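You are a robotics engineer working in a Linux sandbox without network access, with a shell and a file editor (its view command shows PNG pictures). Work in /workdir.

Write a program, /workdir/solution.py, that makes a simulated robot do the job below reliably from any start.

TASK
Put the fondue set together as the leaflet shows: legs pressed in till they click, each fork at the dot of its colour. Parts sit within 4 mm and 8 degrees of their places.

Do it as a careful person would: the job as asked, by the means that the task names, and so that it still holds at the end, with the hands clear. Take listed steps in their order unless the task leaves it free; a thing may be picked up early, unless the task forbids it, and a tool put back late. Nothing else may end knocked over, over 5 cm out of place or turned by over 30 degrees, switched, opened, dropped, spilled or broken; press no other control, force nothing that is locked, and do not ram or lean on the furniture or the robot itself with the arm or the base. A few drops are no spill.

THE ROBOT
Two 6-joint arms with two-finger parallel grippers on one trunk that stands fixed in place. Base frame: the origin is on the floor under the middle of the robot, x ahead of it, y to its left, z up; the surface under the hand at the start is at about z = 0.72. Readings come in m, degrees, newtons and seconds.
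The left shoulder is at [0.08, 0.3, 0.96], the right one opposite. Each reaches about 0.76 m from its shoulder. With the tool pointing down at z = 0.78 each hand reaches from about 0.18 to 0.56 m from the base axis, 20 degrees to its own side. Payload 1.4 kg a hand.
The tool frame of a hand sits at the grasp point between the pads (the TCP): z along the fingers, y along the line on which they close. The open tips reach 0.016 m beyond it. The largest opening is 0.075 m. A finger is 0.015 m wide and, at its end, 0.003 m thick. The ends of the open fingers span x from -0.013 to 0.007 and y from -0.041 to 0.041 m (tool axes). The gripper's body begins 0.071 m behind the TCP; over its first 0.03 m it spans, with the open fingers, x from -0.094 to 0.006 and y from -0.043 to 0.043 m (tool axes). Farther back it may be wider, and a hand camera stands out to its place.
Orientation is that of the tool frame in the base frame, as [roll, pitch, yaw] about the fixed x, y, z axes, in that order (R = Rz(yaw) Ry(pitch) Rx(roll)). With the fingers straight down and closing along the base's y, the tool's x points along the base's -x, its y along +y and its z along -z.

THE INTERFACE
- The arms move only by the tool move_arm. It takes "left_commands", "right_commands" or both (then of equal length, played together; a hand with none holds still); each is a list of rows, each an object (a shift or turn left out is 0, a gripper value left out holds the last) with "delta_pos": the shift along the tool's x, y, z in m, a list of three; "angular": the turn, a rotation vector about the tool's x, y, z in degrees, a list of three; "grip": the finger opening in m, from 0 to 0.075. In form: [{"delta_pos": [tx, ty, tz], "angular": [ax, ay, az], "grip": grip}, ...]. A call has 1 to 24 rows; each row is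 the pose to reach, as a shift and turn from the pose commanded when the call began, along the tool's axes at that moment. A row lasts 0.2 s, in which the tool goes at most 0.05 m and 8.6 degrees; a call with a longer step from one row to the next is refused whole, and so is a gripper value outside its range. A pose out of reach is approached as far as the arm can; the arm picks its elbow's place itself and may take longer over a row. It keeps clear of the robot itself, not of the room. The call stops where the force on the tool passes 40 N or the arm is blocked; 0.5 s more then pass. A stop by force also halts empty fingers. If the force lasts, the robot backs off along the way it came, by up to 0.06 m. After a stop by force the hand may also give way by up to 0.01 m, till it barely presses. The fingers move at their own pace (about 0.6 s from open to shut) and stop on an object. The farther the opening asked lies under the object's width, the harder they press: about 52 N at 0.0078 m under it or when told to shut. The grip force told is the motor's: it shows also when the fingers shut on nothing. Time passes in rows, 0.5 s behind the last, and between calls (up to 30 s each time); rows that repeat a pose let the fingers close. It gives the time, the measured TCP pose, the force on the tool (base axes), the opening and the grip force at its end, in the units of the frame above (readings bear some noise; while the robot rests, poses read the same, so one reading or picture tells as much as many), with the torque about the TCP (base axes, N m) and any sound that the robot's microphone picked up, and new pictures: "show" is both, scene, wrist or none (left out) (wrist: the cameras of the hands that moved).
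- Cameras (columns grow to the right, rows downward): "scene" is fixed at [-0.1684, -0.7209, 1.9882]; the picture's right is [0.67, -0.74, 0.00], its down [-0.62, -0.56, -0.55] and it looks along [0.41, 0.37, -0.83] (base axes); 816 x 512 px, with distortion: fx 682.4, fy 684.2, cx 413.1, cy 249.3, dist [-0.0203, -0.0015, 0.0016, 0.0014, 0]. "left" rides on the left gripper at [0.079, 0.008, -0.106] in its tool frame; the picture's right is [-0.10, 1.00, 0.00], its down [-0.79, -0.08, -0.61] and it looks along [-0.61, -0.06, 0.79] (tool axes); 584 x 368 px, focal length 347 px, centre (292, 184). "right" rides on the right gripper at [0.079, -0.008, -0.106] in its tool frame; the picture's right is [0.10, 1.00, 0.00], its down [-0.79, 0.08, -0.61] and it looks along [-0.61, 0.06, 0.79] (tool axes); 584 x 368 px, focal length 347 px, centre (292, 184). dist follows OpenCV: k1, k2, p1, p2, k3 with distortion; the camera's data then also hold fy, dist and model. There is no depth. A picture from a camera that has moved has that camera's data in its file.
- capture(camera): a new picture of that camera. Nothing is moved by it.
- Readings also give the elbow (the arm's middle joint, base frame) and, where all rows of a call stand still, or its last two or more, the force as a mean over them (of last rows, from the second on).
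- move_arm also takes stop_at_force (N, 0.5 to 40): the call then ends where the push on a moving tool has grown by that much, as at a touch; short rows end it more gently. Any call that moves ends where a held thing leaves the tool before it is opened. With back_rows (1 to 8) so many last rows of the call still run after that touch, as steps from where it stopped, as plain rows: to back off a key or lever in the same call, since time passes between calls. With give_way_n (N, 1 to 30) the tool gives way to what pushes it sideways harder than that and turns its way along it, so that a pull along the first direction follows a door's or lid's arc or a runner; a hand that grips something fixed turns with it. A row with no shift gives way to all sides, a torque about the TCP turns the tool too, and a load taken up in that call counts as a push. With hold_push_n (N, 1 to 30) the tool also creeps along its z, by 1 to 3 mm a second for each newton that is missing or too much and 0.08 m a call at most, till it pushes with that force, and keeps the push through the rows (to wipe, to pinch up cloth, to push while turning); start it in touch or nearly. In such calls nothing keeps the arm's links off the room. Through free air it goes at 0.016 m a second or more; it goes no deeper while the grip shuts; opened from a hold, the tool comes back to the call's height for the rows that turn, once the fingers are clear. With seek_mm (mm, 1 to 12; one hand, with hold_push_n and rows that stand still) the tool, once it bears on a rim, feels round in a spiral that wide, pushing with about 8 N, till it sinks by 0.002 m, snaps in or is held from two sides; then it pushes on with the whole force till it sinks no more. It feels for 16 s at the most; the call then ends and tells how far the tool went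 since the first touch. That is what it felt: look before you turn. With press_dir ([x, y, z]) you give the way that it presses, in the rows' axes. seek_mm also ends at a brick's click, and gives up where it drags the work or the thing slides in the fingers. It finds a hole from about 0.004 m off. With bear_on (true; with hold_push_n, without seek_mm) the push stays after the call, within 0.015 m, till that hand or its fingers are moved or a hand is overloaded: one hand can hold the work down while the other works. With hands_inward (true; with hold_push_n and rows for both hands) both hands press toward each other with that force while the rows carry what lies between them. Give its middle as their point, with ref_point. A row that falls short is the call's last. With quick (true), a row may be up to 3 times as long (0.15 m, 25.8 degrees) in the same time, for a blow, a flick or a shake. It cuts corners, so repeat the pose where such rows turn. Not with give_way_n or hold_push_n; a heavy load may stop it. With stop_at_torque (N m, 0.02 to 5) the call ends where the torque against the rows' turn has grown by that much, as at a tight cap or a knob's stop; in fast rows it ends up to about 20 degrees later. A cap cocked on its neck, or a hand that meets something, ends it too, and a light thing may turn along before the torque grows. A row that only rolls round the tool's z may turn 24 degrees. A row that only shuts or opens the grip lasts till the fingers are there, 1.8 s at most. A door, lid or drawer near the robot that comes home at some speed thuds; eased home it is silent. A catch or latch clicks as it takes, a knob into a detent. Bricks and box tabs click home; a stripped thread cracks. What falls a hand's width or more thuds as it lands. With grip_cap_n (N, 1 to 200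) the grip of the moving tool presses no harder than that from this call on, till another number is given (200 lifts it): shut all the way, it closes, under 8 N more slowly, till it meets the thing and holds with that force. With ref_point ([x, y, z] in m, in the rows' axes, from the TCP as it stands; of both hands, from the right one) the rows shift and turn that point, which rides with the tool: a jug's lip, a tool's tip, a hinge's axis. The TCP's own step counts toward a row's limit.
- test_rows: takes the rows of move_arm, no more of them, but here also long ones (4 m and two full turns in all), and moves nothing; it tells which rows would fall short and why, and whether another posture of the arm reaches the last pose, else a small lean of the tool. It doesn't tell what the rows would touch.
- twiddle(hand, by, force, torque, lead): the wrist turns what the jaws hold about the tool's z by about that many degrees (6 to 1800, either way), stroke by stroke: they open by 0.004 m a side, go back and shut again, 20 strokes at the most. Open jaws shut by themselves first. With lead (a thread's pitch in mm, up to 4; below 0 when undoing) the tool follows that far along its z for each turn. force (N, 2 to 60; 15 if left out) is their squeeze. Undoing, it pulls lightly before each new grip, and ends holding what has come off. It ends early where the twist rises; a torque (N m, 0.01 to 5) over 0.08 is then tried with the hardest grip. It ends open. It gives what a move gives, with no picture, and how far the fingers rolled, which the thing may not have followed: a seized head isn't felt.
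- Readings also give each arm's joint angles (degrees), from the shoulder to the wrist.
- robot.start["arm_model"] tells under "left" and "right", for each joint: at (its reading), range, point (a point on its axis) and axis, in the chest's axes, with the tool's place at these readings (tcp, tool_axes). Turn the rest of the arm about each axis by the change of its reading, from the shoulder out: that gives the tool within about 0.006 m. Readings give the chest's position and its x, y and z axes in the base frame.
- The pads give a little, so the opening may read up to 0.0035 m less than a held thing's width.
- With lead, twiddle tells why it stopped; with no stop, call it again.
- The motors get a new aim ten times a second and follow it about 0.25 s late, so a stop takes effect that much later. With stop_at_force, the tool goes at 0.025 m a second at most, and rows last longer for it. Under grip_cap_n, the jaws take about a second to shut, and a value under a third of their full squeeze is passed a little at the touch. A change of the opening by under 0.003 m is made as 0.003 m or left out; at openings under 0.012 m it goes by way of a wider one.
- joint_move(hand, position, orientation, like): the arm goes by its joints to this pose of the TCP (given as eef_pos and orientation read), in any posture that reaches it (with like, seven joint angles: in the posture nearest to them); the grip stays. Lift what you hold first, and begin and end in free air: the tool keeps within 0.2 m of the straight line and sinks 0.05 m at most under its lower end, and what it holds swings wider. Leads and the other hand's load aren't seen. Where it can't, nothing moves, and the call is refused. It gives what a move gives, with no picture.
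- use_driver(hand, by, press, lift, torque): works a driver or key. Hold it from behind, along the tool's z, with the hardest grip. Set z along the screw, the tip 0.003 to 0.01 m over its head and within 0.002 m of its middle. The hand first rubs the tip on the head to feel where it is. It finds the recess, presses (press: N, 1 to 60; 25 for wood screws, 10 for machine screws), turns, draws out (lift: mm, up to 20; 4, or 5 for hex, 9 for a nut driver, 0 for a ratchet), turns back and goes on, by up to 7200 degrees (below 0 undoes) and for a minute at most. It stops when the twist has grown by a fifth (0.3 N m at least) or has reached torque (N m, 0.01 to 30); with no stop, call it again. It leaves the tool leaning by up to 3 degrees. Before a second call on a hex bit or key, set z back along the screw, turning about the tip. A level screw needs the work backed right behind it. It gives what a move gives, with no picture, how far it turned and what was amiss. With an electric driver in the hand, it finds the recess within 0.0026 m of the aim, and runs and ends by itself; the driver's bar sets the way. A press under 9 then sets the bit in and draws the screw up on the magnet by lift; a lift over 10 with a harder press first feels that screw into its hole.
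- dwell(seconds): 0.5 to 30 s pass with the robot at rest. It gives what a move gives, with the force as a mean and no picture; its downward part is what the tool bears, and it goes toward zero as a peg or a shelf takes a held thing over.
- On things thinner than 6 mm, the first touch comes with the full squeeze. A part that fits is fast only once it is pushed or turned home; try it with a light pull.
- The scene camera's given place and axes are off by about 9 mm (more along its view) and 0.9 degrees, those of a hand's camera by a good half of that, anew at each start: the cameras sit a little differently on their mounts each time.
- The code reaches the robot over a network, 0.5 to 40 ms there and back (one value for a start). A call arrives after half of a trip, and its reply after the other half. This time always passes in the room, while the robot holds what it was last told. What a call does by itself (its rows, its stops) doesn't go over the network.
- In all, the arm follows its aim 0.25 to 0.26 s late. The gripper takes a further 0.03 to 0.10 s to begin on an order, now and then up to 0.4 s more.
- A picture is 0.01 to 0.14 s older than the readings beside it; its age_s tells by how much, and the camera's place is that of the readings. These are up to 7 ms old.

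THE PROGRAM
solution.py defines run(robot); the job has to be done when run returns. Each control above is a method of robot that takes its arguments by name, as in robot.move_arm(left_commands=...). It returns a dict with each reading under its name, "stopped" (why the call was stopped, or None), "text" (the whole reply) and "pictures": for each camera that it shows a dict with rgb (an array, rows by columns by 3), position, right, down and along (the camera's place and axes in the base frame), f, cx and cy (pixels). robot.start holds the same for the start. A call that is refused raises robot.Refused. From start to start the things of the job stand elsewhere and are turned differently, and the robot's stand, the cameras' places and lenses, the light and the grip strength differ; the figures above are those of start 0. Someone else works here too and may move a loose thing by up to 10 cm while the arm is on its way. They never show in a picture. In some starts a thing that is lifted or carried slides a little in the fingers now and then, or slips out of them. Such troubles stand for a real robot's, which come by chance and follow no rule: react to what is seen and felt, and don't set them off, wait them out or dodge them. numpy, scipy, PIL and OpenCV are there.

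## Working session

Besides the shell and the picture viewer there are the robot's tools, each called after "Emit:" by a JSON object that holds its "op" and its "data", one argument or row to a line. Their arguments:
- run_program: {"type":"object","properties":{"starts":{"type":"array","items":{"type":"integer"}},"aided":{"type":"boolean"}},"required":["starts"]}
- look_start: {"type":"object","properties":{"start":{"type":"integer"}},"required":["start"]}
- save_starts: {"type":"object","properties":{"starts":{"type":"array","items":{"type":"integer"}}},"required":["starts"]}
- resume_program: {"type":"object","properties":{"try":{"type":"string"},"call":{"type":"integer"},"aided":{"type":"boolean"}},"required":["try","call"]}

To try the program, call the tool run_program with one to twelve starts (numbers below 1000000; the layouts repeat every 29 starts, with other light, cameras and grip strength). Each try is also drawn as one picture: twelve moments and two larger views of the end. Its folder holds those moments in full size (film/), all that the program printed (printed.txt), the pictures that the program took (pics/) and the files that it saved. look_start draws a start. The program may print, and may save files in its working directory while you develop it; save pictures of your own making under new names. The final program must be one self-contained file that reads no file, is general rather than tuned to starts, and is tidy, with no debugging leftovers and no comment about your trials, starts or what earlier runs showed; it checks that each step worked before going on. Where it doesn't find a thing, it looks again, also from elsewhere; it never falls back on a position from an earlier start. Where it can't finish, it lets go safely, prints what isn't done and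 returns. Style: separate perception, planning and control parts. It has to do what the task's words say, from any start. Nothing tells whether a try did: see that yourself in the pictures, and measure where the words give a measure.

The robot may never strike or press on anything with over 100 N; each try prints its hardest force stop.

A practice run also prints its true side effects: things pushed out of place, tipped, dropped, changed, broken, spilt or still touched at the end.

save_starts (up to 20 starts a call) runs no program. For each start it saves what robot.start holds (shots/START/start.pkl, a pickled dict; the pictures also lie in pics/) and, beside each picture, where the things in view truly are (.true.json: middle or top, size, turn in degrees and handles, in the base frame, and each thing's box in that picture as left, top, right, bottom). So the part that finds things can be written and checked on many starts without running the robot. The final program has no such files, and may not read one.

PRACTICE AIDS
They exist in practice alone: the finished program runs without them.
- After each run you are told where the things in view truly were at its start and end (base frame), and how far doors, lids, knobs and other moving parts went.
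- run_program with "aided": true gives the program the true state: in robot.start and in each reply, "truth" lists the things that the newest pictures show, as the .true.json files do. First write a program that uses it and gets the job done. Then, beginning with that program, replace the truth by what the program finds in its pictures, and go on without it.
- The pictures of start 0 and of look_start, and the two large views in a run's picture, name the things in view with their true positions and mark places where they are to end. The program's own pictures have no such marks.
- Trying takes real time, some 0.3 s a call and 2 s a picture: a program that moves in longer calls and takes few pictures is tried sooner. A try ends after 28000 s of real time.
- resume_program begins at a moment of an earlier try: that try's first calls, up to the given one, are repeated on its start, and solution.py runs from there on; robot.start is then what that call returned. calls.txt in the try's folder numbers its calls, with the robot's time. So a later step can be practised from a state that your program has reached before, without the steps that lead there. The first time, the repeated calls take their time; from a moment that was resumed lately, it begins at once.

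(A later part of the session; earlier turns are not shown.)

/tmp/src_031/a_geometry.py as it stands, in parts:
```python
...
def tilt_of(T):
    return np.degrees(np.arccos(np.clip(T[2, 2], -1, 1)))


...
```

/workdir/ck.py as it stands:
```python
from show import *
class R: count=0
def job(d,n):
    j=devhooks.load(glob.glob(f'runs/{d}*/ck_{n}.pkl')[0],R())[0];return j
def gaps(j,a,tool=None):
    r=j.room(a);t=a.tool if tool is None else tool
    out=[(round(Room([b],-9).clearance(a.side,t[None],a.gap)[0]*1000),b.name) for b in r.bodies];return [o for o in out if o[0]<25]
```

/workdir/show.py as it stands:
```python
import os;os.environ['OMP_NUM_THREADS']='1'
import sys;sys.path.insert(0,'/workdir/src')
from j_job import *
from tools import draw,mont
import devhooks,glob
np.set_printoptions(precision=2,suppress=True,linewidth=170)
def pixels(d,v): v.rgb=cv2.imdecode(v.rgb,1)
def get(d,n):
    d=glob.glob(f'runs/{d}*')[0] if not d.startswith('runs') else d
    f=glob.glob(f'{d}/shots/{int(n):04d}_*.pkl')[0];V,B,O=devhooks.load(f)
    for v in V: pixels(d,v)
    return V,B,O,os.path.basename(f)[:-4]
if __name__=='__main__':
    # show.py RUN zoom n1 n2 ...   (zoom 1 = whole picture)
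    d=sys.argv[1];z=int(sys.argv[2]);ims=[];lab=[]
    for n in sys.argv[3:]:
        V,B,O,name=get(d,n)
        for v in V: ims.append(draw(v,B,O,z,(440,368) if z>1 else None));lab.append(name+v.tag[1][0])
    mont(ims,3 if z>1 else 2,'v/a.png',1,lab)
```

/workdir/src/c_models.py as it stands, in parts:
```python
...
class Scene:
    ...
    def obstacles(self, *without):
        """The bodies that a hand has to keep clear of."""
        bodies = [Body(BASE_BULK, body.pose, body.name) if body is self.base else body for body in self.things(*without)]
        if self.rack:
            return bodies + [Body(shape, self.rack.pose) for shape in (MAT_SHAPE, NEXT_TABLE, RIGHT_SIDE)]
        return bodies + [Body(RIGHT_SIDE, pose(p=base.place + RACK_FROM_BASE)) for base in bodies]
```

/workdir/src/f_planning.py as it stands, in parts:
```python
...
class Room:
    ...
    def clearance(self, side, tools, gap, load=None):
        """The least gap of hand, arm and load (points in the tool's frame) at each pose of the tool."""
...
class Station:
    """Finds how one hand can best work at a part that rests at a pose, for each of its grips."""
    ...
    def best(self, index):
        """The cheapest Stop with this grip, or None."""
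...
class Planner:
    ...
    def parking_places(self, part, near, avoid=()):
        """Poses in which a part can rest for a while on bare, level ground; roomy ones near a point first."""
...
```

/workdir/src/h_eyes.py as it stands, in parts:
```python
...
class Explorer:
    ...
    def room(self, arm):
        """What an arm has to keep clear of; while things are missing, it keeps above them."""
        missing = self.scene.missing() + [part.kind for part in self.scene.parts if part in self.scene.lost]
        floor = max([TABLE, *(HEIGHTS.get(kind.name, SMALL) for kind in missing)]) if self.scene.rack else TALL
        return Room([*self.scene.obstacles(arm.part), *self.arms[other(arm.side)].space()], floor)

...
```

```bash
cd /workdir; awk -F'[][]' '$2>=455 && $2<=500' runs/032_start163/log.txt | cut -c1-170; grep -E '^(49[0-9]|500) ' runs/032_start163/raw.txt | cut -c1-900 | tail -3; ./rw 032_start163 480 512 left
```

```text
[456] measure 2 0.81 slid [0.0,0.0,-0.6] [-0.4,-1.0,0.5] bias [-0.2,1.5,-1.1] gap 52.10
[456] hover [-1.2,-1.1,15.7] tilt 0.54 yaw -0.10
[460] measure 2 0.73 slid [0.3,0.0,-0.1] [-0.0,0.4,-0.0] bias [-0.6,1.6,-0.8] gap 52.10
[460] hover [-0.3,0.2,6.3] tilt 0.51 yaw 0.22
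[461] settled [0.6,0.1,5.6] tilt 0.19 [0.2,0.0,-1.0]
[462] pecked [1.9,2.7,1.9] tilt 0.71 [-1.5,-0.1,2.3]
[466] pecked [2.2,3.4,1.6] tilt 0.99 [-2.1,-0.5,4.2]
[469] measure 2 0.66 slid [2.2,-0.6,-3.8] [0.6,7.8,-0.9] bias [0.3,0.4,-1.2] gap 52.10
[469] hover [-1.9,-3.8,5.2] tilt 7.98 yaw 0.12
[474] measure 2 0.69 slid [0.6,0.6,-0.4] [-0.8,1.2,1.6] bias [-0.9,1.4,-1.0] gap 52.10
[474] hover [-1.9,-0.2,6.6] tilt 1.98 yaw 0.05
[476] settled [-0.0,0.4,7.5] tilt 0.21 [1.3,-0.3,-0.1]
[477] pecked [1.6,3.6,0.8] tilt 1.61 [-3.4,-3.7,2.9]
[478] pressed [3.8,6.0,1.4] tilt 2.60 [-3.0,-4.1,8.0]
[480] measure 2 0.58 slid [2.9,-1.5,-7.4] [1.4,11.2,-3.3] bias [-0.2,0.9,0.1] gap 52.10
[480] down [0.5,-1.2,2.7] tilt 8.69
[483] measure 2 0.63 slid [-0.3,-0.5,-0.1] [0.5,2.6,-1.5] bias [-0.7,0.4,-0.7] gap 52.10
[483] hover [-2.3,-4.8,3.6] tilt 13.33 yaw -0.48
[486] MET out of reach [-0.7,0.0,-2.0] 4.22 3.11
[489] measure 2 0.58 slid [0.0,0.7,-0.5] [-0.2,1.2,1.7] bias [0.2,0.6,-1.6] gap 52.10
[489] hover [-0.3,-2.5,16.0] tilt 8.84 yaw -0.70
[490] MET out of reach [-0.2,-0.7,4.3] 4.33 4.26
[493] measure 2 0.57 slid [-0.5,0.1,0.1] [0.0,-1.4,-0.3] bias [-0.4,1.3,-1.3] gap 52.10
[493] hover [-1.7,-2.5,16.8] tilt 7.10 yaw -0.44
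[494] MET out of reach [-1.2,-0.2,0.0] 4.78 4.79
[496] measure 2 0.59 slid [-0.2,0.0,0.4] [0.0,0.1,-0.1] bias [-0.7,0.7,-1.3] gap 52.10
[496] hover [-0.9,-1.7,18.3] tilt 6.96 yaw -0.35
[497] MET out of reach [1.1,-0.6,4.5] 4.89 5.05
[499] measure 2 0.66 slid [0.0,-0.1,0.3] [0.3,0.8,0.0] bias [-1.3,0.5,-0.7] gap 52.10
[499] hover [0.2,-0.1,19.5] tilt 7.32 yaw 0.29
[500] MET out of reach [-1.1,0.0,-1.2] 5.17 5.20
494 move_arm {} [('r', 11)] None | t: 738.2 ; left_eef_pos: [0.2181, 0.0991, 0.8651] ; left_force: [-0.1, -0.3, -0.1] ; left_finger_gap: 0.0654 ; left_grip_force: 0.1 ; right_eef_pos: [0.3258, -0.0073, 0.802] ; right_force: [-0.8, 0.4, -2.9] ; right_finger_gap: 0.0521 ; right_grip_force: 50.3 ; right hand out of reach, approached as far as the arm can: row 3 (row 3: joint 4 at its end (1 is at the shoulder); short by 0.004 m and 2.0 degrees)
497 move_arm {} [('r', 12)] None | t: 740.3 ; left_eef_pos: [0.2181, 0.0991, 0.8651] ; left_force: [0.3, -0.7, 0.2] ; left_finger_gap: 0.0654 ; left_grip_force: 0.1 ; right_eef_pos: [0.3272, -0.006, 0.8028] ; right_force: [0.3, -0.2, 1.6] ; right_finger_gap: 0.0521 ; right_grip_force: 49.8 ; right hand out of reach, approached as far as the arm can: row 3 (row 3: joint 4 at its end (1 is at the shoulder); short by 0.004 m and 2.0 degrees)
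500 move_arm {} [('r', 12)] None | t: 742.2 ; left_eef_pos: [0.2181, 0.099, 0.8652] ; left_force: [0.5, 0.2, 0.1] ; left_finger_gap: 0.0654 ; left_grip_force: 0.1 ; right_eef_pos: [0.327, -0.0058, 0.8029] ; right_force: [-0.8, -0.2, 0.4] ; right_finger_gap: 0.0521 ; right_grip_force: 50.2 ; right hand out of reach, approached as far as the arm can: row 3 (row 3: joint 4 at its end (1 is at the shoulder); short by 0.004 m and 2.0 degrees)
481 {}[(r,1)]None [0.2181,0.0991,0.8651] [0.0,0.3,0.2] 0.0654
484 {}[(r,1)]None [0.2181,0.0991,0.8651] [0.0,-0.1,0.0] 0.0654
485 {}[(r,13)]None [0.2181,0.0991,0.8651] [0.7,0.4,0.9] 0.0654 out of reach, approached as far as the arm can: row 9 (row 9
486 {}[(r,11)]None [0.2181,0.0991,0.8651] [0.0,-0.2,-0.4] 0.0654 out of reach, approached as far as the arm can: row 4 (row 4
487 {}[(r,1)]None [0.2181,0.0991,0.8651] [0.1,0.2,-0.6] 0.0654
490 {}[(r,13)]None [0.2181,0.0991,0.8651] [0.6,-0.1,0.7] 0.0654 out of reach, approached as far as the arm can: row 4 (row 4
491 {}[(r,1)]None [0.2181,0.0991,0.8651] [0.6,0.6,0.1] 0.0654
494 {}[(r,11)]None [0.2181,0.0991,0.8651] [-0.1,-0.3,-0.1] 0.0654 out of reach, approached as far as the arm can: row 3 (row 3
497 {}[(r,12)]None [0.2181,0.0991,0.8651] [0.3,-0.7,0.2] 0.0654 out of reach, approached as far as the arm can: row 3 (row 3
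500 {}[(r,12)]None [0.2181,0.099,0.8652] [0.5,0.2,0.1] 0.0654 out of reach, approached as far as the arm can: row 3 (row 3
503 {}[(r,12)]None [0.2181,0.099,0.8652] [0.5,-0.2,0.4] 0.0654 out of reach, approached as far as the arm can: row 3 (row 3
506 {}[(r,11)]None [0.2181,0.099,0.8652] [0.4,0.1,0.7] 0.0654 out of reach, approached as far as the arm can: row 3 (row 3
509 {}[(r,8)]None [0.2182,0.099,0.8652] [0.7,-0.5,-0.4] 0.0654 out of reach, approached as far as the arm can: row 3 (row 3
510 {}[(r,11)]None [0.2182,0.099,0.8652] [-0.2,0.1,0.0] 0.0654 out of reach, approached as far as the arm can: row 2 (row 2
```

```bash
cd /workdir; cat src/h_eyes.py | grep -v '# dev$'; grep -n '# dev' src/g_control.py
```

```text
from e_perception import *
from g_control import *

# =============================================================================
# Control: going places and looking at things
# =============================================================================

TALL, SMALL = 0.945, 0.785        # heights that nothing on the table, and no small part, reaches
HEIGHTS = {"pot": 0.82, "leg": 0.835}
SWEEPS = [[("left", 0.33, 0.43, 0, 15, 0.36), ("left", 0.5, 0.42, 0, 30, 0.36), ("left", 0.7, 0.38, 0, 45, 0.36),
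           ("left", 0.7, 0.18, 0, 45, 0.36), ("left", 0.68, 0, 0, 50, 0.36), ("right", 0.68, -0.02, 0, 42, 0.36),
           ("right", 0.66, -0.24, 0, 40, 0.36), ("right", 0.5, -0.44, 0, 30, 0.36), ("right", 0.33, -0.48, 0, 20, 0.36)],
          [("right", 0.3, -0.53, -20, 15, 0.3), ("right", 0.45, -0.53, 10, 25, 0.3), ("right", 0.21, -0.3, -50, 15, 0.25),
           ("right", 0.21, -0.05, 20, 25, 0.25), ("right", 0.66, -0.1, 0, 30, 0.27), ("left", 0.7, 0.05, 0, 40, 0.27),
           ("left", 0.21, 0.15, -20, 25, 0.25), ("left", 0.22, 0.3, -50, 15, 0.25)]]
CIRCLES = [[(True, 0, 20, 0.3), (True, 45, 40, 0.3), (True, -45, 40, 0.3)],
           [(False, 0, 45, 0.3), (False, 30, 30, 0.3), (True, 0, 55, 0.36), (True, 0, 0, 0.24)]]


class Explorer:
    """Moves the arms round what is known of the table, and keeps that knowledge fresh."""

    def __init__(self, robot):
        self.robot, self.link, self.scene = robot, Link(robot), Scene()
        self.arms = {side: Arm(self.link, side) for side in SIDES}

    def room(self, arm):
        """What an arm has to keep clear of; while things are missing, it keeps above them."""
        missing = self.scene.missing() + [part.kind for part in self.scene.parts if part in self.scene.lost]
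        floor = max([TABLE, *(HEIGHTS.get(kind.name, SMALL) for kind in missing)]) if self.scene.rack else TALL
        return Room([*self.scene.obstacles(arm.part), *self.arms[other(arm.side)].space()], floor)

    def go(self, arm, tool):
        """Brings the tool to a pose by a clear way."""
        start = arm.tool
        if apart(start, tool)[0] > 0.08:
            arm.set_bias(np.zeros(6))
        load = arm.part and apply(arm.held, arm.part.shape.skin)
        cruise = 0.775 + arm.tool[2, 3] - arm.part.skin[:, 2].min() if arm.part else 0.81
        corners = route(arm, start, tool, self.room(arm), load, cruise)
        if corners is None:
            raise NoWay(f"no clear way for the {arm.side} arm")
        arm.travel(corners, 0.025 if arm.part else 0.035)

    def rest(self, arm):
        """Takes an arm up and out to its own side."""
        out = -30 * SIGN[arm.side]
        tool = pose(attitude(out, 20), SHOULDER[arm.side] + heading(out) * 0.3 + UP * 0.07)
        if apart(arm.tool, tool)[0] > 0.03:
            self.go(arm, tool)

    def make_way(self, arm):
        """Takes the other arm out of this one's way, unless it holds something."""
        neighbour = self.arms[other(arm.side)]
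        if not neighbour.part:
            try:
                self.rest(neighbour)
            except NoWay:
                self.rest(arm)
                self.rest(neighbour)

    def snap(self, arm, picture=None):
        """A view from a hand's camera, placed by the calibrated readings."""
        picture = picture or self.robot.capture(camera=arm.side)["pictures"][arm.side]
        camera, neighbour = arm.tool @ arm.mount, self.arms[other(arm.side)].body()
        view = View(picture, camera, [(hand_solid(arm.gap), inverse(arm.mount), 1.2 * MM), (TRUNK.shape, inverse(camera), 0),
                                      (neighbour.shape, inverse(camera) @ neighbour.pose, 2 * MM)], arm.wood)
        return view

    def aim(self, arm, target, distance, direction, *without, unlike=None):
        """Points a hand's camera at a spot, or at some points. Returns whether it could."""
        screens = [*self.scene.things(*without), self.arms[other(arm.side)].body()] if self.scene.rack else ()
        if not arm.part and arm.gap < 0.06 and self.room(arm).clearance(arm.side, arm.tool[None], OPEN)[0] > 0.008:
            arm.grip(OPEN)        # the camera looks between the fingers
        for tool in viewpoints(arm, np.atleast_2d(target), self.room(arm), distance, direction, screens, unlike):
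            with suppress(NoWay):
                if all(apart(tool, barred)[0] > 0.05 for barred in arm.barred):
                    self.go(arm, tool)
                    return True
        return False

    def sight_base(self, arm, view):
        """Adds to an arm's calibration from a view of the base."""
        covariance = orient(view, [self.scene.base], 0.04)
        if covariance is not None:
            arm.calibration.note(arm.reading, view.pose, covariance)
            learn([a.calibration for a in self.arms.values()], self.scene.base)

    def calibrate(self):
        """Finds the base, and from views of it the errors of both arms. Returns the views."""
        left, right = self.arms["left"], self.arms["right"]
        for arm in (left, right):
            arm.calibration.mount = find_mount(arm.side, self.robot.start["pictures"][arm.side], arm.gap)
        views = [(arm, arm.reading, self.snap(arm, self.robot.start["pictures"][arm.side])) for arm in (left, right)]
        view = views[-1][2]
        for y, swing in ((-0.1, 0), (0.0, 20), (-0.2, -20), (0.1, 0), (-0.1, 30), (None, None)):
            self.scene.base = find_base(view)
            if self.scene.base or y is None:
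                break
            self.aim(right, np.array([0.43, y, MAT]), 0.42, looking(25 + swing, 35))
            view = self.snap(right)
        if not self.scene.base:
            raise Trouble("the base is not to be seen")
        self.sight_base(right, view)
        for arm in (right, left):
            self.make_way(arm)
            wishes = [(0, 0, 0, 35), (20, 0, 40, 45), (20, 0, -40, 45), (60, 0, 0, 65), (-50, 70, -15, 15),
                      (-50, -70, 20, 25), (40, 60, 20, 55), (40, -60, -20, 55), (0, 0, 15, 25), (0, 0, -15, 50)]
            for x, y, swing, slant in wishes:
                target = apply(self.scene.base.pose, np.array([x, y, BOARD]) * MM)
                out = bearing(target - SHOULDER[arm.side])
                if len(arm.calibration.sightings) < 7 and self.aim(arm, target, 0.34, looking(out + swing, slant)):
                    views.append((arm, arm.reading, self.snap(arm)))
                    self.sight_base(arm, views[-1][2])
            if len(arm.calibration.sightings) < 4:
                raise Trouble(f"the {arm.side} camera does not make out the base")
        for arm in (left, right):
            arm.wood = table_tint([view for owner, _, view in views if owner is arm], self.scene.base)
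        for arm, reading, view in views:
            view.pose, view.wood = arm.truth_for(reading) @ arm.mount, arm.wood
        return [view for _, _, view in views]

    def sweep(self, spots):
        """Views of spots on the table: rows of the side that looks, x, y from the base, swing, slant and distance."""
        views = []
        for side, x, y, swing, slant, distance in spots:
            arm, target = self.arms[side], np.array([x, self.scene.base.place[1] + y, MAT])
            self.make_way(arm)
            if self.aim(arm, target, distance, looking(bearing(target - SHOULDER[side]) + swing, slant)):
                views.append(self.snap(arm))
        return views

    def circle(self, points, looks, *without):
        """Views of some points: rows of whether the nearer free hand looks, swing, slant and distance."""
        middle, views = points.mean(0), []
        arms = sorted((arm for arm in self.arms.values() if not arm.part), key=lambda arm: norm(middle - SHOULDER[arm.side]))
        for is_near, swing, slant, distance in looks:
            arm = arms[0 if is_near else -1]
            self.make_way(arm)
            if self.aim(arm, points, distance, looking(bearing(middle - SHOULDER[arm.side]) + swing, slant), *without):
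                views.append(self.snap(arm))
        return views

    def verify(self, kind, T, scene):
        """Looks from near by at what seemed to be a part at this pose. Returns the pose that it then has, or None."""
        body = Body(kind.shape, T)
        views = self.circle(body.skin[::len(body.skin) // 9], [(*look[:3], 0.25) for look in CIRCLES[0]])
        share, part = recognise(views, scene, kind, [T], 0.006, False)
        return part.pose if share else None

    def search(self, part, poses):
        """Finds a part again: from several sides where it was last seen, then all over the table."""
        scene, views = self.scene, []
        rest = copy(scene)
        rest.parts = [known for known in scene.parts if known is not part]
        spot = np.r_[part.middle[:2], scene.ground([part.middle])] + lattice((0.04, 0.04, 0), 0.04)
        if scene.is_on_base(part):
            spot = np.vstack([spot, part.skin[::len(part.skin) // 9]])
        for n, looks in enumerate(CIRCLES + SWEEPS):
            for view in self.circle(spot, looks, part) if n < len(CIRCLES) else self.sweep(looks):
                if scene.is_on_base(part):
                    orient(view, [scene.base], 0.012, scene.things())
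                views.append(view)
            share, T = find_again(views, rest, part.kind, [part.pose, *poses])
            if 0 < share < SURE:
                T = self.verify(part.kind, T, rest)
            if T is not None:
                part.pose = T
                return
        raise Trouble(f"the {part.name} is nowhere to be seen")

    def relocate_base(self):
        """Finds the base again after it has been moved."""
        scene, views = self.scene, []
        for looks in CIRCLES:
            views += self.circle(scene.base.middle[None], [(*look[:3], 0.38) for look in looks], *scene.assembly())
            T = find_fixture(views, scene.things(*scene.assembly()), BASE, scene.base.pose, (0.09, 0.09), 30)
            if T is not None:
                scene.move_base(T)
                return
        raise Trouble("the base is not to be seen")

    def survey(self):
        """Finds everything, looking into more corners, and then closely at likely spots, as long as something is missing."""
        scene, views = self.scene, self.calibrate()
        for spots in SWEEPS:
            if scene.missing():
                views += self.sweep(spots)
                if not scene.rack:
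                    find_fixtures(views, scene)
                if scene.rack:
                    find_parts(views, scene)
        for kind in scene.missing() if scene.rack else ():
            for spot in open_spots(scene, kind, ColourMap(views, scene, kind.level), False)[:3]:
                if kind in scene.missing():
                    views += self.circle(spot[None], CIRCLES[0])
                    find_parts(views, scene)
        if scene.missing():
            raise Trouble(f"not to be seen: {', '.join(kind.name for kind in scene.missing())}")
167:        log('ELBOW', self.told("joint angles"))  # dev
171:        log('ELBOW now', self.told("joint angles"), (self.reading - goal)[:3, 3] / MM)  # dev
201:                log('MET', stopped, self.force - force, before / MM, self.miss(tool, levers) / MM)  # dev
229:            log('drag', (self.tool[:3, 3] - start) / MM, self.force, stopped)  # dev
```

```bash
cd /workdir; awk -F'[][]' '$2>=435 && $2<=456' runs/032_start163/log.txt | cut -c1-170; ./rw 032_start163 455 480 right; python3 - <<'E'
from ck import *
j=job('032_start163',543)
a=j.arms['right'];print(a.joints,a.part.name,tilt_of(a.part.pose),180-tilt_of(a.tool))
P=j.planner.parking_places(a.part,a.part.middle);print([ (T[:3,3]*1000).round() for T in P])
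for T in P:
    s=Station(a,a.part.kind,T,j.scene.obstacles(a.part),grips=[a.grasp]);print(np.isfinite(s.costs).sum(), s.best(0) is not None, [round(s.room.clearance('right',t[None],.065)[0]*1000,1) for t in s.tools[0][np.isfinite(s.costs[0])]][:8])
E
```

```text
[435] PLACED cup 0.65 [1.0,-0.7,-0.3] tilt 0.07 yaw -60.00
[436] CHECKPOINT placed cpu 123 t 656
[436] ==== cup right 1.99 from [713.2,-56.1,721.1] lean 56.36 grip [-4.6,0.0,37.6] open 73.00
[444] inspect cup 0.68 moved [-1.2,-0.2,1.2] tilt 0.55 bias [0.0,0.0,0.0]
[446] inspect cup 0.66 moved [1.6,-2.0,0.1] tilt 1.56 bias [0.0,0.0,0.0]
[447] at grip [0.4,0.5,0.2] [5.3,1.7,-3.1]
[448] gap 52.10 53.00 51.50 [2.0,-0.1,-1.1]
[450] measure 1 0.69 slid [-1.5,0.1,-2.8] [0.3,2.7,-0.3] bias [0.0,0.0,0.0] gap 52.10
[456] measure 2 0.81 slid [0.0,0.0,-0.6] [-0.4,-1.0,0.5] bias [-0.2,1.5,-1.1] gap 52.10
[456] hover [-1.2,-1.1,15.7] tilt 0.54 yaw -0.10
457 {}[(r,3)]None [0.3245,-0.0072,0.7903] [0.2,-0.1,-1.7] 0.0521
458 {}[(r,3)]None [0.3245,-0.0082,0.7903] [-1.2,-1.5,1.7] 0.0521
461 {}[(r,3)]None [0.3251,-0.0084,0.7896] [0.2,0.0,-1.0] 0.0521
462 {hold_push_n:4}[(r,8)]None [0.3262,-0.0062,0.7859] [-1.5,-0.1,2.3] 0.0521
463 {}[(r,1)]None [0.3259,-0.0074,0.7889] [1.0,1.3,-2.0] 0.0521
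464 {}[(r,3)]None [0.3234,-0.0097,0.7897] [0.0,0.7,0.8] 0.0521
465 {}[(r,3)]None [0.3233,-0.0095,0.7899] [-0.6,0.5,-1.0] 0.0521
466 {hold_push_n:4}[(r,8)]None [0.3263,-0.0056,0.7856] [-2.1,-0.5,4.2] 0.0521
467 {}[(r,1)]None [0.3243,-0.0075,0.7893] [1.1,1.0,-2.5] 0.0521
470 {}[(r,1)]None [0.3245,-0.0083,0.7913] [-0.4,0.7,-2.4] 0.0521
471 {}[(r,9)]None [0.322,-0.0092,0.793] [-0.2,0.7,1.2] 0.0521
472 {}[(r,3)]None [0.3234,-0.0088,0.791] [-0.1,-0.4,0.6] 0.0521
475 {}[(r,3)]None [0.3245,-0.0082,0.7919] [0.1,0.3,2.2] 0.0521
476 {}[(r,3)]None [0.3241,-0.0082,0.7918] [1.3,-0.3,-0.1] 0.0521
477 {hold_push_n:4}[(r,8)]None [0.3251,-0.0057,0.785] [-3.4,-3.7,2.9] 0.0521
478 {hold_push_n:4}[(r,6)]None [0.3269,-0.0038,0.7856] [-3.0,-4.1,8.0] 0.0521
[ 45.08  36.1  156.55 -87.62  84.3    3.66] cup 3.7253893202283246 74.71913892351088
[array([340., 116., 729.]), array([430., 116., 729.]), array([520., 116., 729.]), array([460., 206., 729.]), array([ 370., -334.,  729.]), array([520., 266., 729.]), array([ 460., -334.,  729.]), array([ 550., -334.,  729.])]
16 False [np.float64(-39.7), np.float64(-37.9), np.float64(-36.7), np.float64(-36.7), np.float64(-36.7), np.float64(-36.7), np.float64(-36.7), np.float64(-36.7)]
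14 False [np.float64(-36.7), np.float64(-36.7), np.float64(-36.7), np.float64(-36.7), np.float64(-36.7), np.float64(-36.7), np.float64(-36.7), np.float64(-36.7)]
13 False [np.float64(-36.7), np.float64(-36.7), np.float64(-36.7), np.float64(-36.7), np.float64(-36.7), np.float64(-36.7), np.float64(-36.7), np.float64(-36.7)]
12 False [np.float64(-36.7), np.float64(-36.7), np.float64(-36.7), np.float64(-36.7), np.float64(-36.7), np.float64(-36.7), np.float64(-36.7), np.float64(-36.7)]
5 False [np.float64(-36.7), np.float64(-36.7), np.float64(-36.7), np.float64(-36.7), np.float64(-36.7)]
5 False [np.float64(-36.7), np.float64(-36.7), np.float64(-36.7), np.float64(-36.7), np.float64(-36.7)]
6 False [np.float64(-36.7), np.float64(-36.7), np.float64(-36.7), np.float64(-36.7), np.float64(-36.7), np.float64(-36.7)]
14 False [np.float64(-36.7), np.float64(-36.7), np.float64(-36.7), np.float64(-36.7), np.float64(-36.7), np.float64(-36.7), np.float64(-36.7), np.float64(-41.5)]
```

```bash
cd /workdir; ./lg 032_start158 '====|Trouble|DOUBT|MET|FOUND|finding|verify|inspect' 170 | tail -42
```

```text
[252] inspect leg 0.68 moved [0.1,-0.6,-0.2] tilt 0.41
[255] inspect leg 0.66 moved [-0.0,-0.9,-0.1] tilt 0.52
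[280] ==== leg left 0.01 from [530.1,261.7,729.0] lean 10.00 grip [-4.0,0.0,61.3] open 31.40
[287] inspect leg 0.74 moved [1.7,-2.2,-3.0] tilt 0.11
[287] ==== leg left 0.01 from [531.8,259.5,726.0] lean 10.11 grip [-4.0,0.0,61.3] open 31.40
[290] inspect leg 0.77 moved [-0.5,-0.7,0.8] tilt 0.14
[293] inspect leg 0.71 moved [-0.4,0.1,0.9] tilt 0.35
[322] ==== cup left 0.14 from [583.8,287.9,724.2] lean 18.23 grip [-3.9,0.0,35.3] open 73.00
[329] inspect cup 0.69 moved [-0.2,-0.7,-0.7] tilt 13.16
[332] inspect cup 0.67 moved [0.7,-0.5,-0.2] tilt 13.08
[356] ==== cup left 0.03 from [296.3,153.6,729.3] lean 10.23 grip [-5.1,0.0,35.3] open 73.00
[362] inspect cup 0.74 moved [1.5,0.1,-0.4] tilt 0.44
[365] inspect cup 0.77 moved [-1.0,-1.1,-0.6] tilt 0.34
[390] ==== cup left 0.65 from [629.0,-34.1,720.6] lean 45.99 grip [-2.4,0.0,33.9] open 73.00
[397] inspect cup 0.72 moved [3.6,-2.9,-2.1] tilt 0.58
[397] ==== cup left 0.74 from [632.6,-37.0,718.5] lean 50.56 grip [-2.4,0.0,33.2] open 73.00
[400] inspect cup 0.64 moved [1.1,-1.7,2.0] tilt 2.52
[403] inspect cup 0.69 moved [-3.6,0.4,-1.3] tilt 0.23
[434] ==== cup left 1.12 from [198.9,164.9,727.2] lean 10.26 grip [-4.4,0.0,35.0] open 73.00
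[440] inspect cup 0.08 moved [1.1,-0.5,0.2] tilt 17.00
[440] Trouble the cup is not where it was
[450]   finding 0.74 [199.6,167.3,728.4] 20.56
[450] FOUND cup 0.74 [199.6,167.3,728.4] 20.56
[450] ==== cup left 1.32 from [199.6,167.3,728.4] lean 9.50 grip [-4.4,0.0,35.0] open 73.00
[455] inspect cup 0.09 moved [1.5,-0.1,0.2] tilt 17.21
[455] Trouble the cup is not where it was
[465]   finding 0.75 [199.7,167.3,728.4] 20.21
[465] FOUND cup 0.75 [199.7,167.3,728.4] 20.21
[465] ==== cup left 1.58 from [199.7,167.3,728.4] lean 19.85 grip [-4.0,0.0,34.2] open 73.00
[470] inspect cup 0.72 moved [-0.6,-1.1,-0.8] tilt 20.57
[474] inspect cup 0.29 moved [2.0,-0.6,1.2] tilt 26.22
[476] Trouble the cup is not where it was
[486]   finding 0.72 [199.7,167.2,728.4] 20.22
[486] FOUND cup 0.72 [199.7,167.2,728.4] 20.22
[486] ==== cup right 1.70 from [199.7,167.2,728.4] lean 9.85 grip [-4.4,0.0,35.0] open 73.00
[491] inspect cup 0.09 moved [0.5,-0.6,0.0] tilt 18.93
[491] Trouble the cup is not where it was
[502]   finding 0.76 [200.0,167.5,728.2] 20.41
[502] FOUND cup 0.76 [200.0,167.5,728.2] 20.41
[502] ==== cup left 1.91 from [200.0,167.5,728.2] lean 9.59 grip [-4.4,0.0,35.0] open 73.00
[507] inspect cup 0.10 moved [0.8,-0.1,0.1] tilt 18.14
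[507] Trouble the cup is not where it was
```

```bash
cd /workdir; ./lg 032_start156 '====|Trouble|DOUBT|MET|FOUND|finding|verify|inspect' 170 | tail -22;  ./lg 032_start156 'Trouble|FOUND|finding|verify' 170 | head -30
```

```text
[1146] inspect guard 0.41 moved [0.9,-1.9,-1.2] tilt 1.53
[1149] inspect guard 0.40 moved [0.0,0.3,0.0] tilt 1.50
[1151] Trouble the guard is not where it was
[1159]   finding 0.58 [538.2,-429.2,728.8] 1.09
[1159]   finding 0.58 [538.2,-429.4,728.9] 1.08
[1159]   finding 0.00 [368.2,-161.1,909.9] 0.00
[1159]   finding 0.58 [537.4,-429.2,730.2] 1.08
[1159]   finding 0.66 [531.0,-427.4,752.5] 179.48
[1159] FOUND guard 0.66 [531.0,-427.4,752.5] 179.48
[1159] Trouble there is no way to take the guard
[1166]   finding 0.64 [538.0,-429.7,740.6] 179.40
[1166] FOUND guard 0.64 [538.0,-429.7,740.6] 179.40
[1166] Trouble there is no way to take the guard
[1173]   finding 0.65 [537.8,-429.7,740.9] 179.44
[1173] FOUND guard 0.65 [537.8,-429.7,740.9] 179.44
[1173] Trouble there is no way to take the guard
[1180]   finding 0.66 [537.9,-429.7,740.7] 179.50
[1180] FOUND guard 0.66 [537.9,-429.7,740.7] 179.50
[1180] Trouble there is no way to take the guard
[1187]   finding 0.66 [537.7,-429.8,740.6] 179.45
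[1187] FOUND guard 0.66 [537.7,-429.8,740.6] 179.45
[1187] Trouble there is no way to take the guard
[64] Trouble the burner slipped out of the fingers
[74]   finding 0.00 [578.5,-258.8,845.3] 14.50
[74]   finding 0.61 [582.8,-266.3,723.5] 11.81
[74] FOUND burner 0.61 [582.8,-266.3,723.5] 11.81
[400] Trouble the cup is not where it was
[409]   finding 0.00 [224.5,28.9,738.0] 2.68
[409]   finding 0.00 [224.0,28.0,739.5] 4.86
[409]   finding 0.00 [370.6,-51.6,740.7] 6.51
[409]   finding 0.00 [280.9,-275.5,743.9] 10.78
[409]   finding 0.00 [267.2,-33.6,733.0] 4.93
[409]   finding 0.79 [290.4,24.0,729.3] 0.92
[409] FOUND cup 0.79 [290.4,24.0,729.3] 0.92
[1151] Trouble the guard is not where it was
[1159]   finding 0.58 [538.2,-429.2,728.8] 1.09
[1159]   finding 0.58 [538.2,-429.4,728.9] 1.08
[1159]   finding 0.00 [368.2,-161.1,909.9] 0.00
[1159]   finding 0.58 [537.4,-429.2,730.2] 1.08
[1159]   finding 0.66 [531.0,-427.4,752.5] 179.48
[1159] FOUND guard 0.66 [531.0,-427.4,752.5] 179.48
[1159] Trouble there is no way to take the guard
[1166]   finding 0.64 [538.0,-429.7,740.6] 179.40
[1166] FOUND guard 0.64 [538.0,-429.7,740.6] 179.40
[1166] Trouble there is no way to take the guard
[1173]   finding 0.65 [537.8,-429.7,740.9] 179.44
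[1173] FOUND guard 0.65 [537.8,-429.7,740.9] 179.44
[1173] Trouble there is no way to take the guard
[1180]   finding 0.66 [537.9,-429.7,740.7] 179.50
[1180] FOUND guard 0.66 [537.9,-429.7,740.7] 179.50
[1180] Trouble there is no way to take the guard
[1187]   finding 0.66 [537.7,-429.8,740.6] 179.45
```

```bash
cd /workdir; python3 show.py 032_start158 1 440 455 470 474 && cp v/a.png v/b.png; python3 show.py 032_start156 1 1146 1149 1151 1159; ls runs/032_start156/shots | tail -12
```

```text
1115_measure.pkl
1121_measure.pkl
1128_measure.pkl
1135_measure.pkl
1140_placed.pkl
1146_inspect.pkl
1149_inspect.pkl
1159_search.pkl
1166_search.pkl
1173_search.pkl
1180_search.pkl
1187_search.pklTraceback (most recent call last):
  File "/workdir/show.py", line 17, in <module>
    V,B,O,name=get(d,n)
               ~~~^^^^^
  File "/workdir/show.py", line 10, in get
    f=glob.glob(f'{d}/shots/{int(n):04d}_*.pkl')[0];V,B,O=devhooks.load(f)
      ~~~~~~~~~~~~~~~~~~~~~~~~~~~~~~~~~~~~~~~~~~^^^
IndexError: list index out of range
```

View /workdir/v/b.png

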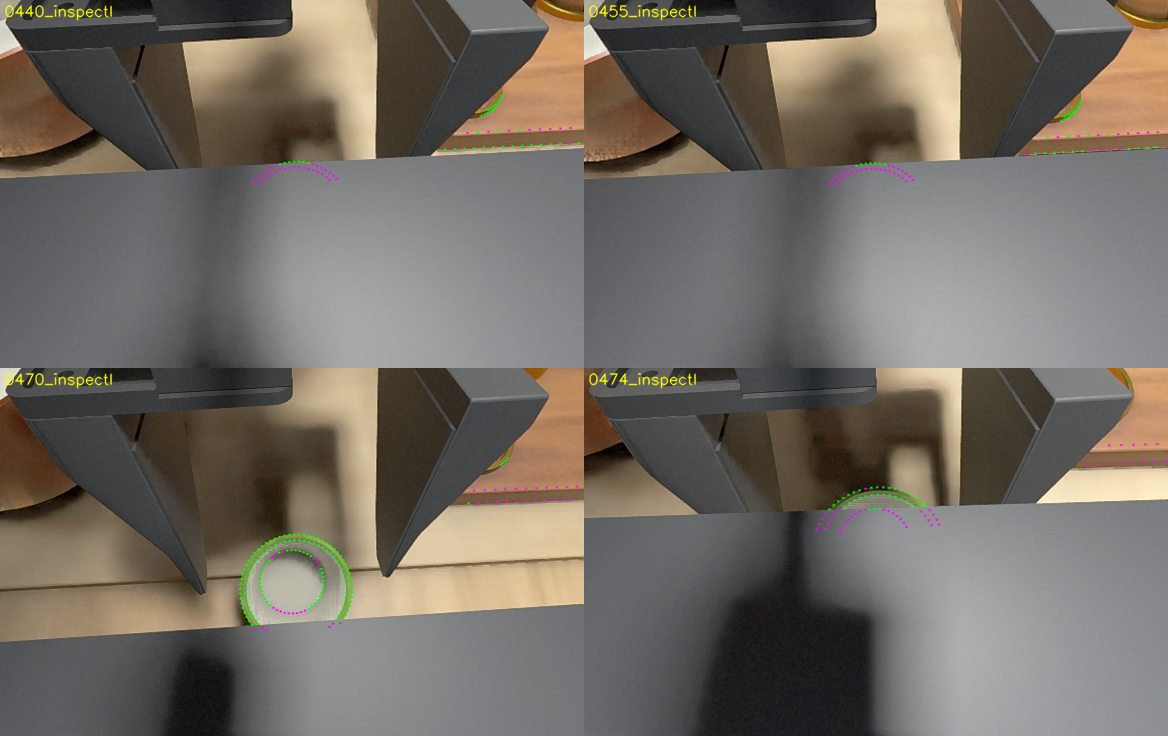

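View /workdir/v/a.png

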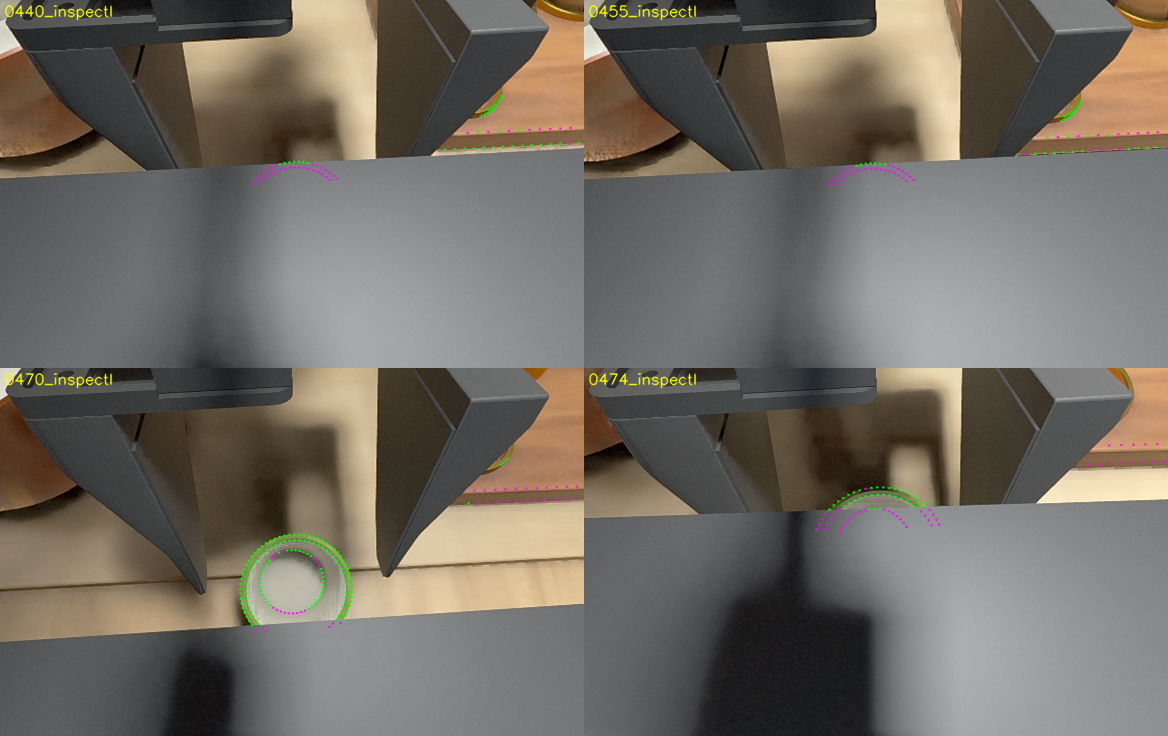

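```bash
cd /workdir; python3 show.py 032_start156 2 1146 1149 1159; ./lg 032_start156 'guard' 170 | head; grep -n "guard" runs/032_start156/log.txt | head -3; cat src/d_edges.py | grep -v '# dev$'
```

```text
[1141] ==== guard right 0.06 from [536.0,-428.7,731.1] lean 6.15 grip [38.3,-4.4,28.0] open 22.40
[1146] inspect guard 0.41 moved [0.9,-1.9,-1.2] tilt 1.53
[1149] inspect guard 0.40 moved [0.0,0.3,0.0] tilt 1.50
[1151] Trouble the guard is not where it was
[1159] FOUND guard 0.66 [531.0,-427.4,752.5] 179.48
[1159] Trouble there is no way to take the guard
[1166] FOUND guard 0.64 [538.0,-429.7,740.6] 179.40
[1166] Trouble there is no way to take the guard
[1173] FOUND guard 0.65 [537.8,-429.7,740.9] 179.44
[1173] Trouble there is no way to take the guard
442:[1141] ==== guard right 0.06 from [536.0,-428.7,731.1] lean 6.15 grip [38.3,-4.4,28.0] open 22.40
443:[1146] inspect guard 0.41 moved [0.9,-1.9,-1.2] tilt 1.53 bias [0.0,0.0,0.0]
444:[1149] inspect guard 0.40 moved [0.0,0.3,0.0] tilt 1.50 bias [0.0,0.0,0.0]
from a_geometry import *

# =============================================================================
# Perception: fitting shapes to the edges in pictures
# =============================================================================

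EDGE_STRENGTH = 0.045     # relative brightness change per pixel at which an edge counts half
SLOPE_UNIT = 1 / 8192
DIRECTIONS = 12


class View(Body):
    """One picture, with the camera's pose and the bodies that may block its sight."""

    def __init__(self, picture, T, screens=(), wood=np.zeros(3)):
        super().__init__(None, T, "camera")
        self.rgb = np.ascontiguousarray(picture["rgb"])
        self.f = picture["f"]
        self.centre = np.array([picture["cx"], picture["cy"]]) - 0.5
        self.size = np.array(self.rgb.shape[1::-1])
        self.screens = list(screens)      # (shape, pose in the camera's frame, margin)
        self.wood = wood                  # the tint that the table has for this camera
        self.kept = {}                    # what has been worked out from the picture, shared with copies

    def shrunk(self, factor):
        """This view at a lower resolution, in which a rougher guess still meets the edges."""
        if factor not in self.kept:
            rgb = cv2.resize(self.rgb, None, fx=1 / factor, fy=1 / factor, interpolation=cv2.INTER_AREA)
            cx, cy = (self.centre + 0.5) / factor
            self.kept[factor] = View({"rgb": rgb, "f": self.f / factor, "cx": cx, "cy": cy}, self.pose, self.screens)
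        self.kept[factor].pose, self.kept[factor].wood = self.pose, self.wood
        return self.kept[factor]

    @property
    def slopes(self):
        """Relative gradients along x and y of the brightness and of two colour contrasts."""
        if "slopes" not in self.kept:
            image = cv2.GaussianBlur(self.rgb.astype(np.float32), (0, 0), 0.7)
            level = cv2.GaussianBlur(image, (0, 0), 3) + 14
            mix = np.array([[1 / 3, 1 / 3, 1 / 3], [0.8, 0, -0.8], [-0.75, 1.5, -0.75]], np.float32)
            self.kept["slopes"] = [cv2.transform(cv2.Sobel(image, -1, *order) / (8 * SLOPE_UNIT * level), mix)
                                   .astype(np.int16) for order in ((1, 0), (0, 1))]
        return self.kept["slopes"]

    @property
    def energy(self):
        """One map for each edge direction: high near such an edge, about zero in clutter."""
        if "energy" not in self.kept:
            gx, gy = (slope * np.float32(SLOPE_UNIT) for slope in self.slopes)
            xx, xy, yy = (gx * gx).sum(2), (gx * gy).sum(2), (gy * gy).sum(2)
            total = xx + yy + 1e-12
            strength = total / (total + EDGE_STRENGTH ** 2)
            maps = []
            for angle in np.pi * np.arange(DIRECTIONS) / DIRECTIONS:
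                c, s = np.float32(np.cos(angle)), np.float32(np.sin(angle))
                part = ((c * c * xx + 2 * c * s * xy + s * s * yy) / total) ** 2
                maps.append(cv2.GaussianBlur(part * part * strength, (0, 0), 1.3))
            maps = np.array(maps)
            self.kept["energy"] = np.pad(np.round(120 * (maps - maps.mean(0))).astype(np.int8), ((0, 0), (1, 1), (1, 1)))
        return self.kept["energy"]

    def project(self, points):
        """Pixels and depths of points in the world."""
        p = (np.asarray(points) - self.pose[:3, 3]) @ self.pose[:3, :3]
        depth = np.maximum(p[..., 2], 1e-3)
        return self.centre + self.f * p[..., :2] / depth[..., None], depth

    def inside(self, pixels, border=3):
        return np.all((pixels > border) & (pixels < self.size - 1 - border), axis=-1)

    def sees(self, points, bodies=()):
        """Which world points are in the picture, and hidden neither by a hand nor by the bodies."""
        pixels, depth = self.project(points)
        seen = self.inside(pixels) & (depth > 0.02)
        blockers = [(Body(shape, self.pose @ T), margin) for shape, T, margin in self.screens]
        rays = unit(points - self.place)
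        for body, margin in blockers + [(body, -0.3 * MM) for body in bodies]:
            middle, radius = body.middle - self.place, body.shape.radius + 2 * MM
            near = seen & (rays @ middle > (np.sqrt(middle @ middle - radius ** 2) if norm(middle) > radius else -np.inf))
            if near.any():
                back = inverse(body.pose)
                seen[near] = ~body.shape.hides(apply(back, self.place), apply(back, points[near]), margin)
        return seen

    def tints(self, points):
        """How much redder than blue, greener than purple and brighter than the table these points look."""
        columns, rows = np.clip(np.round(self.project(points)[0]).astype(int), 0, self.size - 1).T
        red, green, blue = np.log(self.rgb[rows, columns].T + 4.0)
        return np.c_[red - blue, green - (red + blue) / 2, (red + green + blue) / 3] - self.wood


def sample(image, pixels):
    return cv2.remap(image, pixels.astype(np.float32), None, cv2.INTER_LINEAR, borderMode=cv2.BORDER_REPLICATE)


class Trace:
    """The edge points of one body that one view should show."""

    def __init__(self, view, body, others=(), keep=None):
        self.view, self.body = view, body
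        points, tangents, spacing = body.shape.outline(apply(inverse(body.pose), view.pose[:3, 3]))
        seen = np.ones(len(points), bool) if keep is None else keep(points)
        seen[seen] = view.sees(apply(body.pose, points[seen]), [body, *(b for b in others if b is not body)])
        self.points, self.tangents, self.spacing = points[seen], tangents[seen], spacing[seen]
        pixels, _, share = self.project()
        cells = np.unique((pixels // 4) @ (1, 1000), return_inverse=True)[1]
        self.spacing = self.spacing / np.maximum(np.bincount(cells, share)[cells] / 1.9, 1)     # edges that coincide count once

    def __len__(self):
        return len(self.points)

    def project(self):
        """Pixels, normals in the picture, and each point's share of the edge (1 for 3 pixels)."""
        world = apply(self.body.pose, self.points)
        pixels = self.view.project(world)[0]
        along = self.view.project(world + self.tangents @ self.body.pose[:3, :3].T * 1e-4)[0] - pixels
        share = np.minimum(norm(along, axis=1) * self.spacing / 3e-4, 1.5)
        along = unit(along)
        return pixels, np.c_[-along[:, 1], along[:, 0]], share * self.view.inside(pixels)

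    def match(self, reach):
        """For each point: how far off along its normal an edge lies, and how well that is supported."""
        pixels, normals, share = self.project()
        stride = 0.5 if reach < 2.5 else 1.0
        steps = np.arange(-np.ceil(2.5 * reach + 1), np.ceil(2.5 * reach + 1) + 0.1, stride)
        line = pixels[:, None] + steps[:, None] * normals[:, None]
        across, change = np.c_[normals[:, 1], -normals[:, 0]][:, None], 0
        gx, gy = self.view.slopes
        for k in (-1.2, 0, 1.2):
            at = line + k * across
            change = change + sample(gx, at) * normals[:, None, :1] + sample(gy, at) * normals[:, None, 1:]
        size = norm(change, axis=2) * (SLOPE_UNIT / 3)
        before, here, after = size[:, :-2], size[:, 1:-1], size[:, 2:]
        bend = np.minimum(before - 2 * here + after, -1e-9)
        offsets = steps[1:-1] + stride * np.clip(0.5 * (before - after) / bend, -1, 1)
        strength = (here > before) * (here >= after) * here ** 2 / (here ** 2 + EDGE_STRENGTH ** 2)
        belief = strength * np.exp(-0.5 * (offsets / reach) ** 2)
        odds = belief ** 2
        offset = (odds * offsets).sum(1) / (odds.sum(1) + 1e-12)
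        return offset, belief.max(1), normals, share

    def support(self, reach=1.0):
        """The length of edge that is found and that is expected, across each of six directions."""
        if not len(self):
            return np.zeros((2, 6))
        _, belief, normals, share = self.match(reach)
        across = share[:, None] * (normals @ heading(np.arange(0, 180, 30.0))[:, :2].T) ** 2
        return np.array([belief @ across, across.sum(0)])

    def scan(self, shifts, most=120):
        """The edge energy that the body would collect after each of these shifts in the world."""
        _, normals, share = self.project()
        pick = slice(None, None, max(1, len(self) // most))
        bins = np.round(np.arctan2(normals[pick, 1], normals[pick, 0]) / np.pi * DIRECTIONS).astype(int) % DIRECTIONS
        view = self.view
        points = ((apply(self.body.pose, self.points[pick]) - view.pose[:3, 3]) @ view.pose[:3, :3]).astype(np.float32)
        x, y, z = (points[:, k] + (shifts @ view.pose[:3, k]).astype(np.float32)[:, None] for k in range(3))
        scale = np.float32(view.f) / np.maximum(z, np.float32(0.01))
        u, v = (np.clip(w * scale + np.float32(c + 1.5), 0, n + 1).astype(np.int32)
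                for w, c, n in zip((x, y), view.centre, view.size))
        return view.energy[bins, v, u] @ share[pick].astype(np.float32) * (share.sum() / (120 * share[pick].sum() + 1e-9))

    def equations(self, reach):
        """Weighted offsets and how they change with a step of the body and of the camera."""
        offset, belief, normals, share = self.match(reach)
        view, world = self.view, apply(self.body.pose, self.points)
        p = (world - view.pose[:3, 3]) @ view.pose[:3, :3]
        local = np.c_[normals, -(normals * p[:, :2]).sum(1) / p[:, 2]] * (view.f / p[:, 2:])
        g = local @ view.pose[:3, :3].T
        weight = np.sqrt(share * belief) / (0.6 + 0.7 * reach)
        of_body = np.c_[g, np.cross(world - self.body.pose[:3, 3], g)]
        of_camera = -np.c_[g, np.cross(world - view.pose[:3, 3], g)]
        return offset * weight, of_body * weight[:, None], of_camera * weight[:, None]


def spread(shift, angle):
    """Weights of a prior that allows this shift (mm) and turn (degrees), each one number or three."""
    return np.diag(1 / np.r_[np.broadcast_to(shift, 3) * MM, np.radians(np.broadcast_to(angle, 3))])


def fit(pairs, priors, others=(), reaches=(4, 2.5, 1.5, 1, 1)):
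    """Moves the bodies and cameras that have a prior till the edges of (view, body) pairs match.

    priors maps each of them to (expected pose, weights). Returns each one's covariance.
    """
    slot = {body: slice(6 * i, 6 * i + 6) for i, body in enumerate(priors)}
    for n, reach in enumerate(reaches):
        if n in (0, len(reaches) // 2):
            traces = [t for t in (Trace(*pair[:2], others, *pair[2:]) for pair in pairs) if len(t)]
        for _ in range(2):
            H, b = np.zeros((6 * len(slot),) * 2), np.zeros(6 * len(slot))
            for body, (expected, weights) in priors.items():
                H[slot[body], slot[body]] += weights.T @ weights
                b[slot[body]] += weights.T @ weights @ step_between(body.pose, expected)
            for trace in traces:
                offset, *slopes = trace.equations(reach)
                parts = [(slot[k], J) for k, J in zip((trace.body, trace.view), slopes) if k in slot]
                for i, J in parts:
                    b[i] += J.T @ offset
                    for j, K in parts:
                        H[i, j] += J.T @ K
            step = np.linalg.solve(H, b)
            for body, i in slot.items():
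                body.pose = nudged(body.pose, step[i])
    covariance = np.linalg.inv(H)
    return {body: covariance[i, i] for body, i in slot.items()}
```

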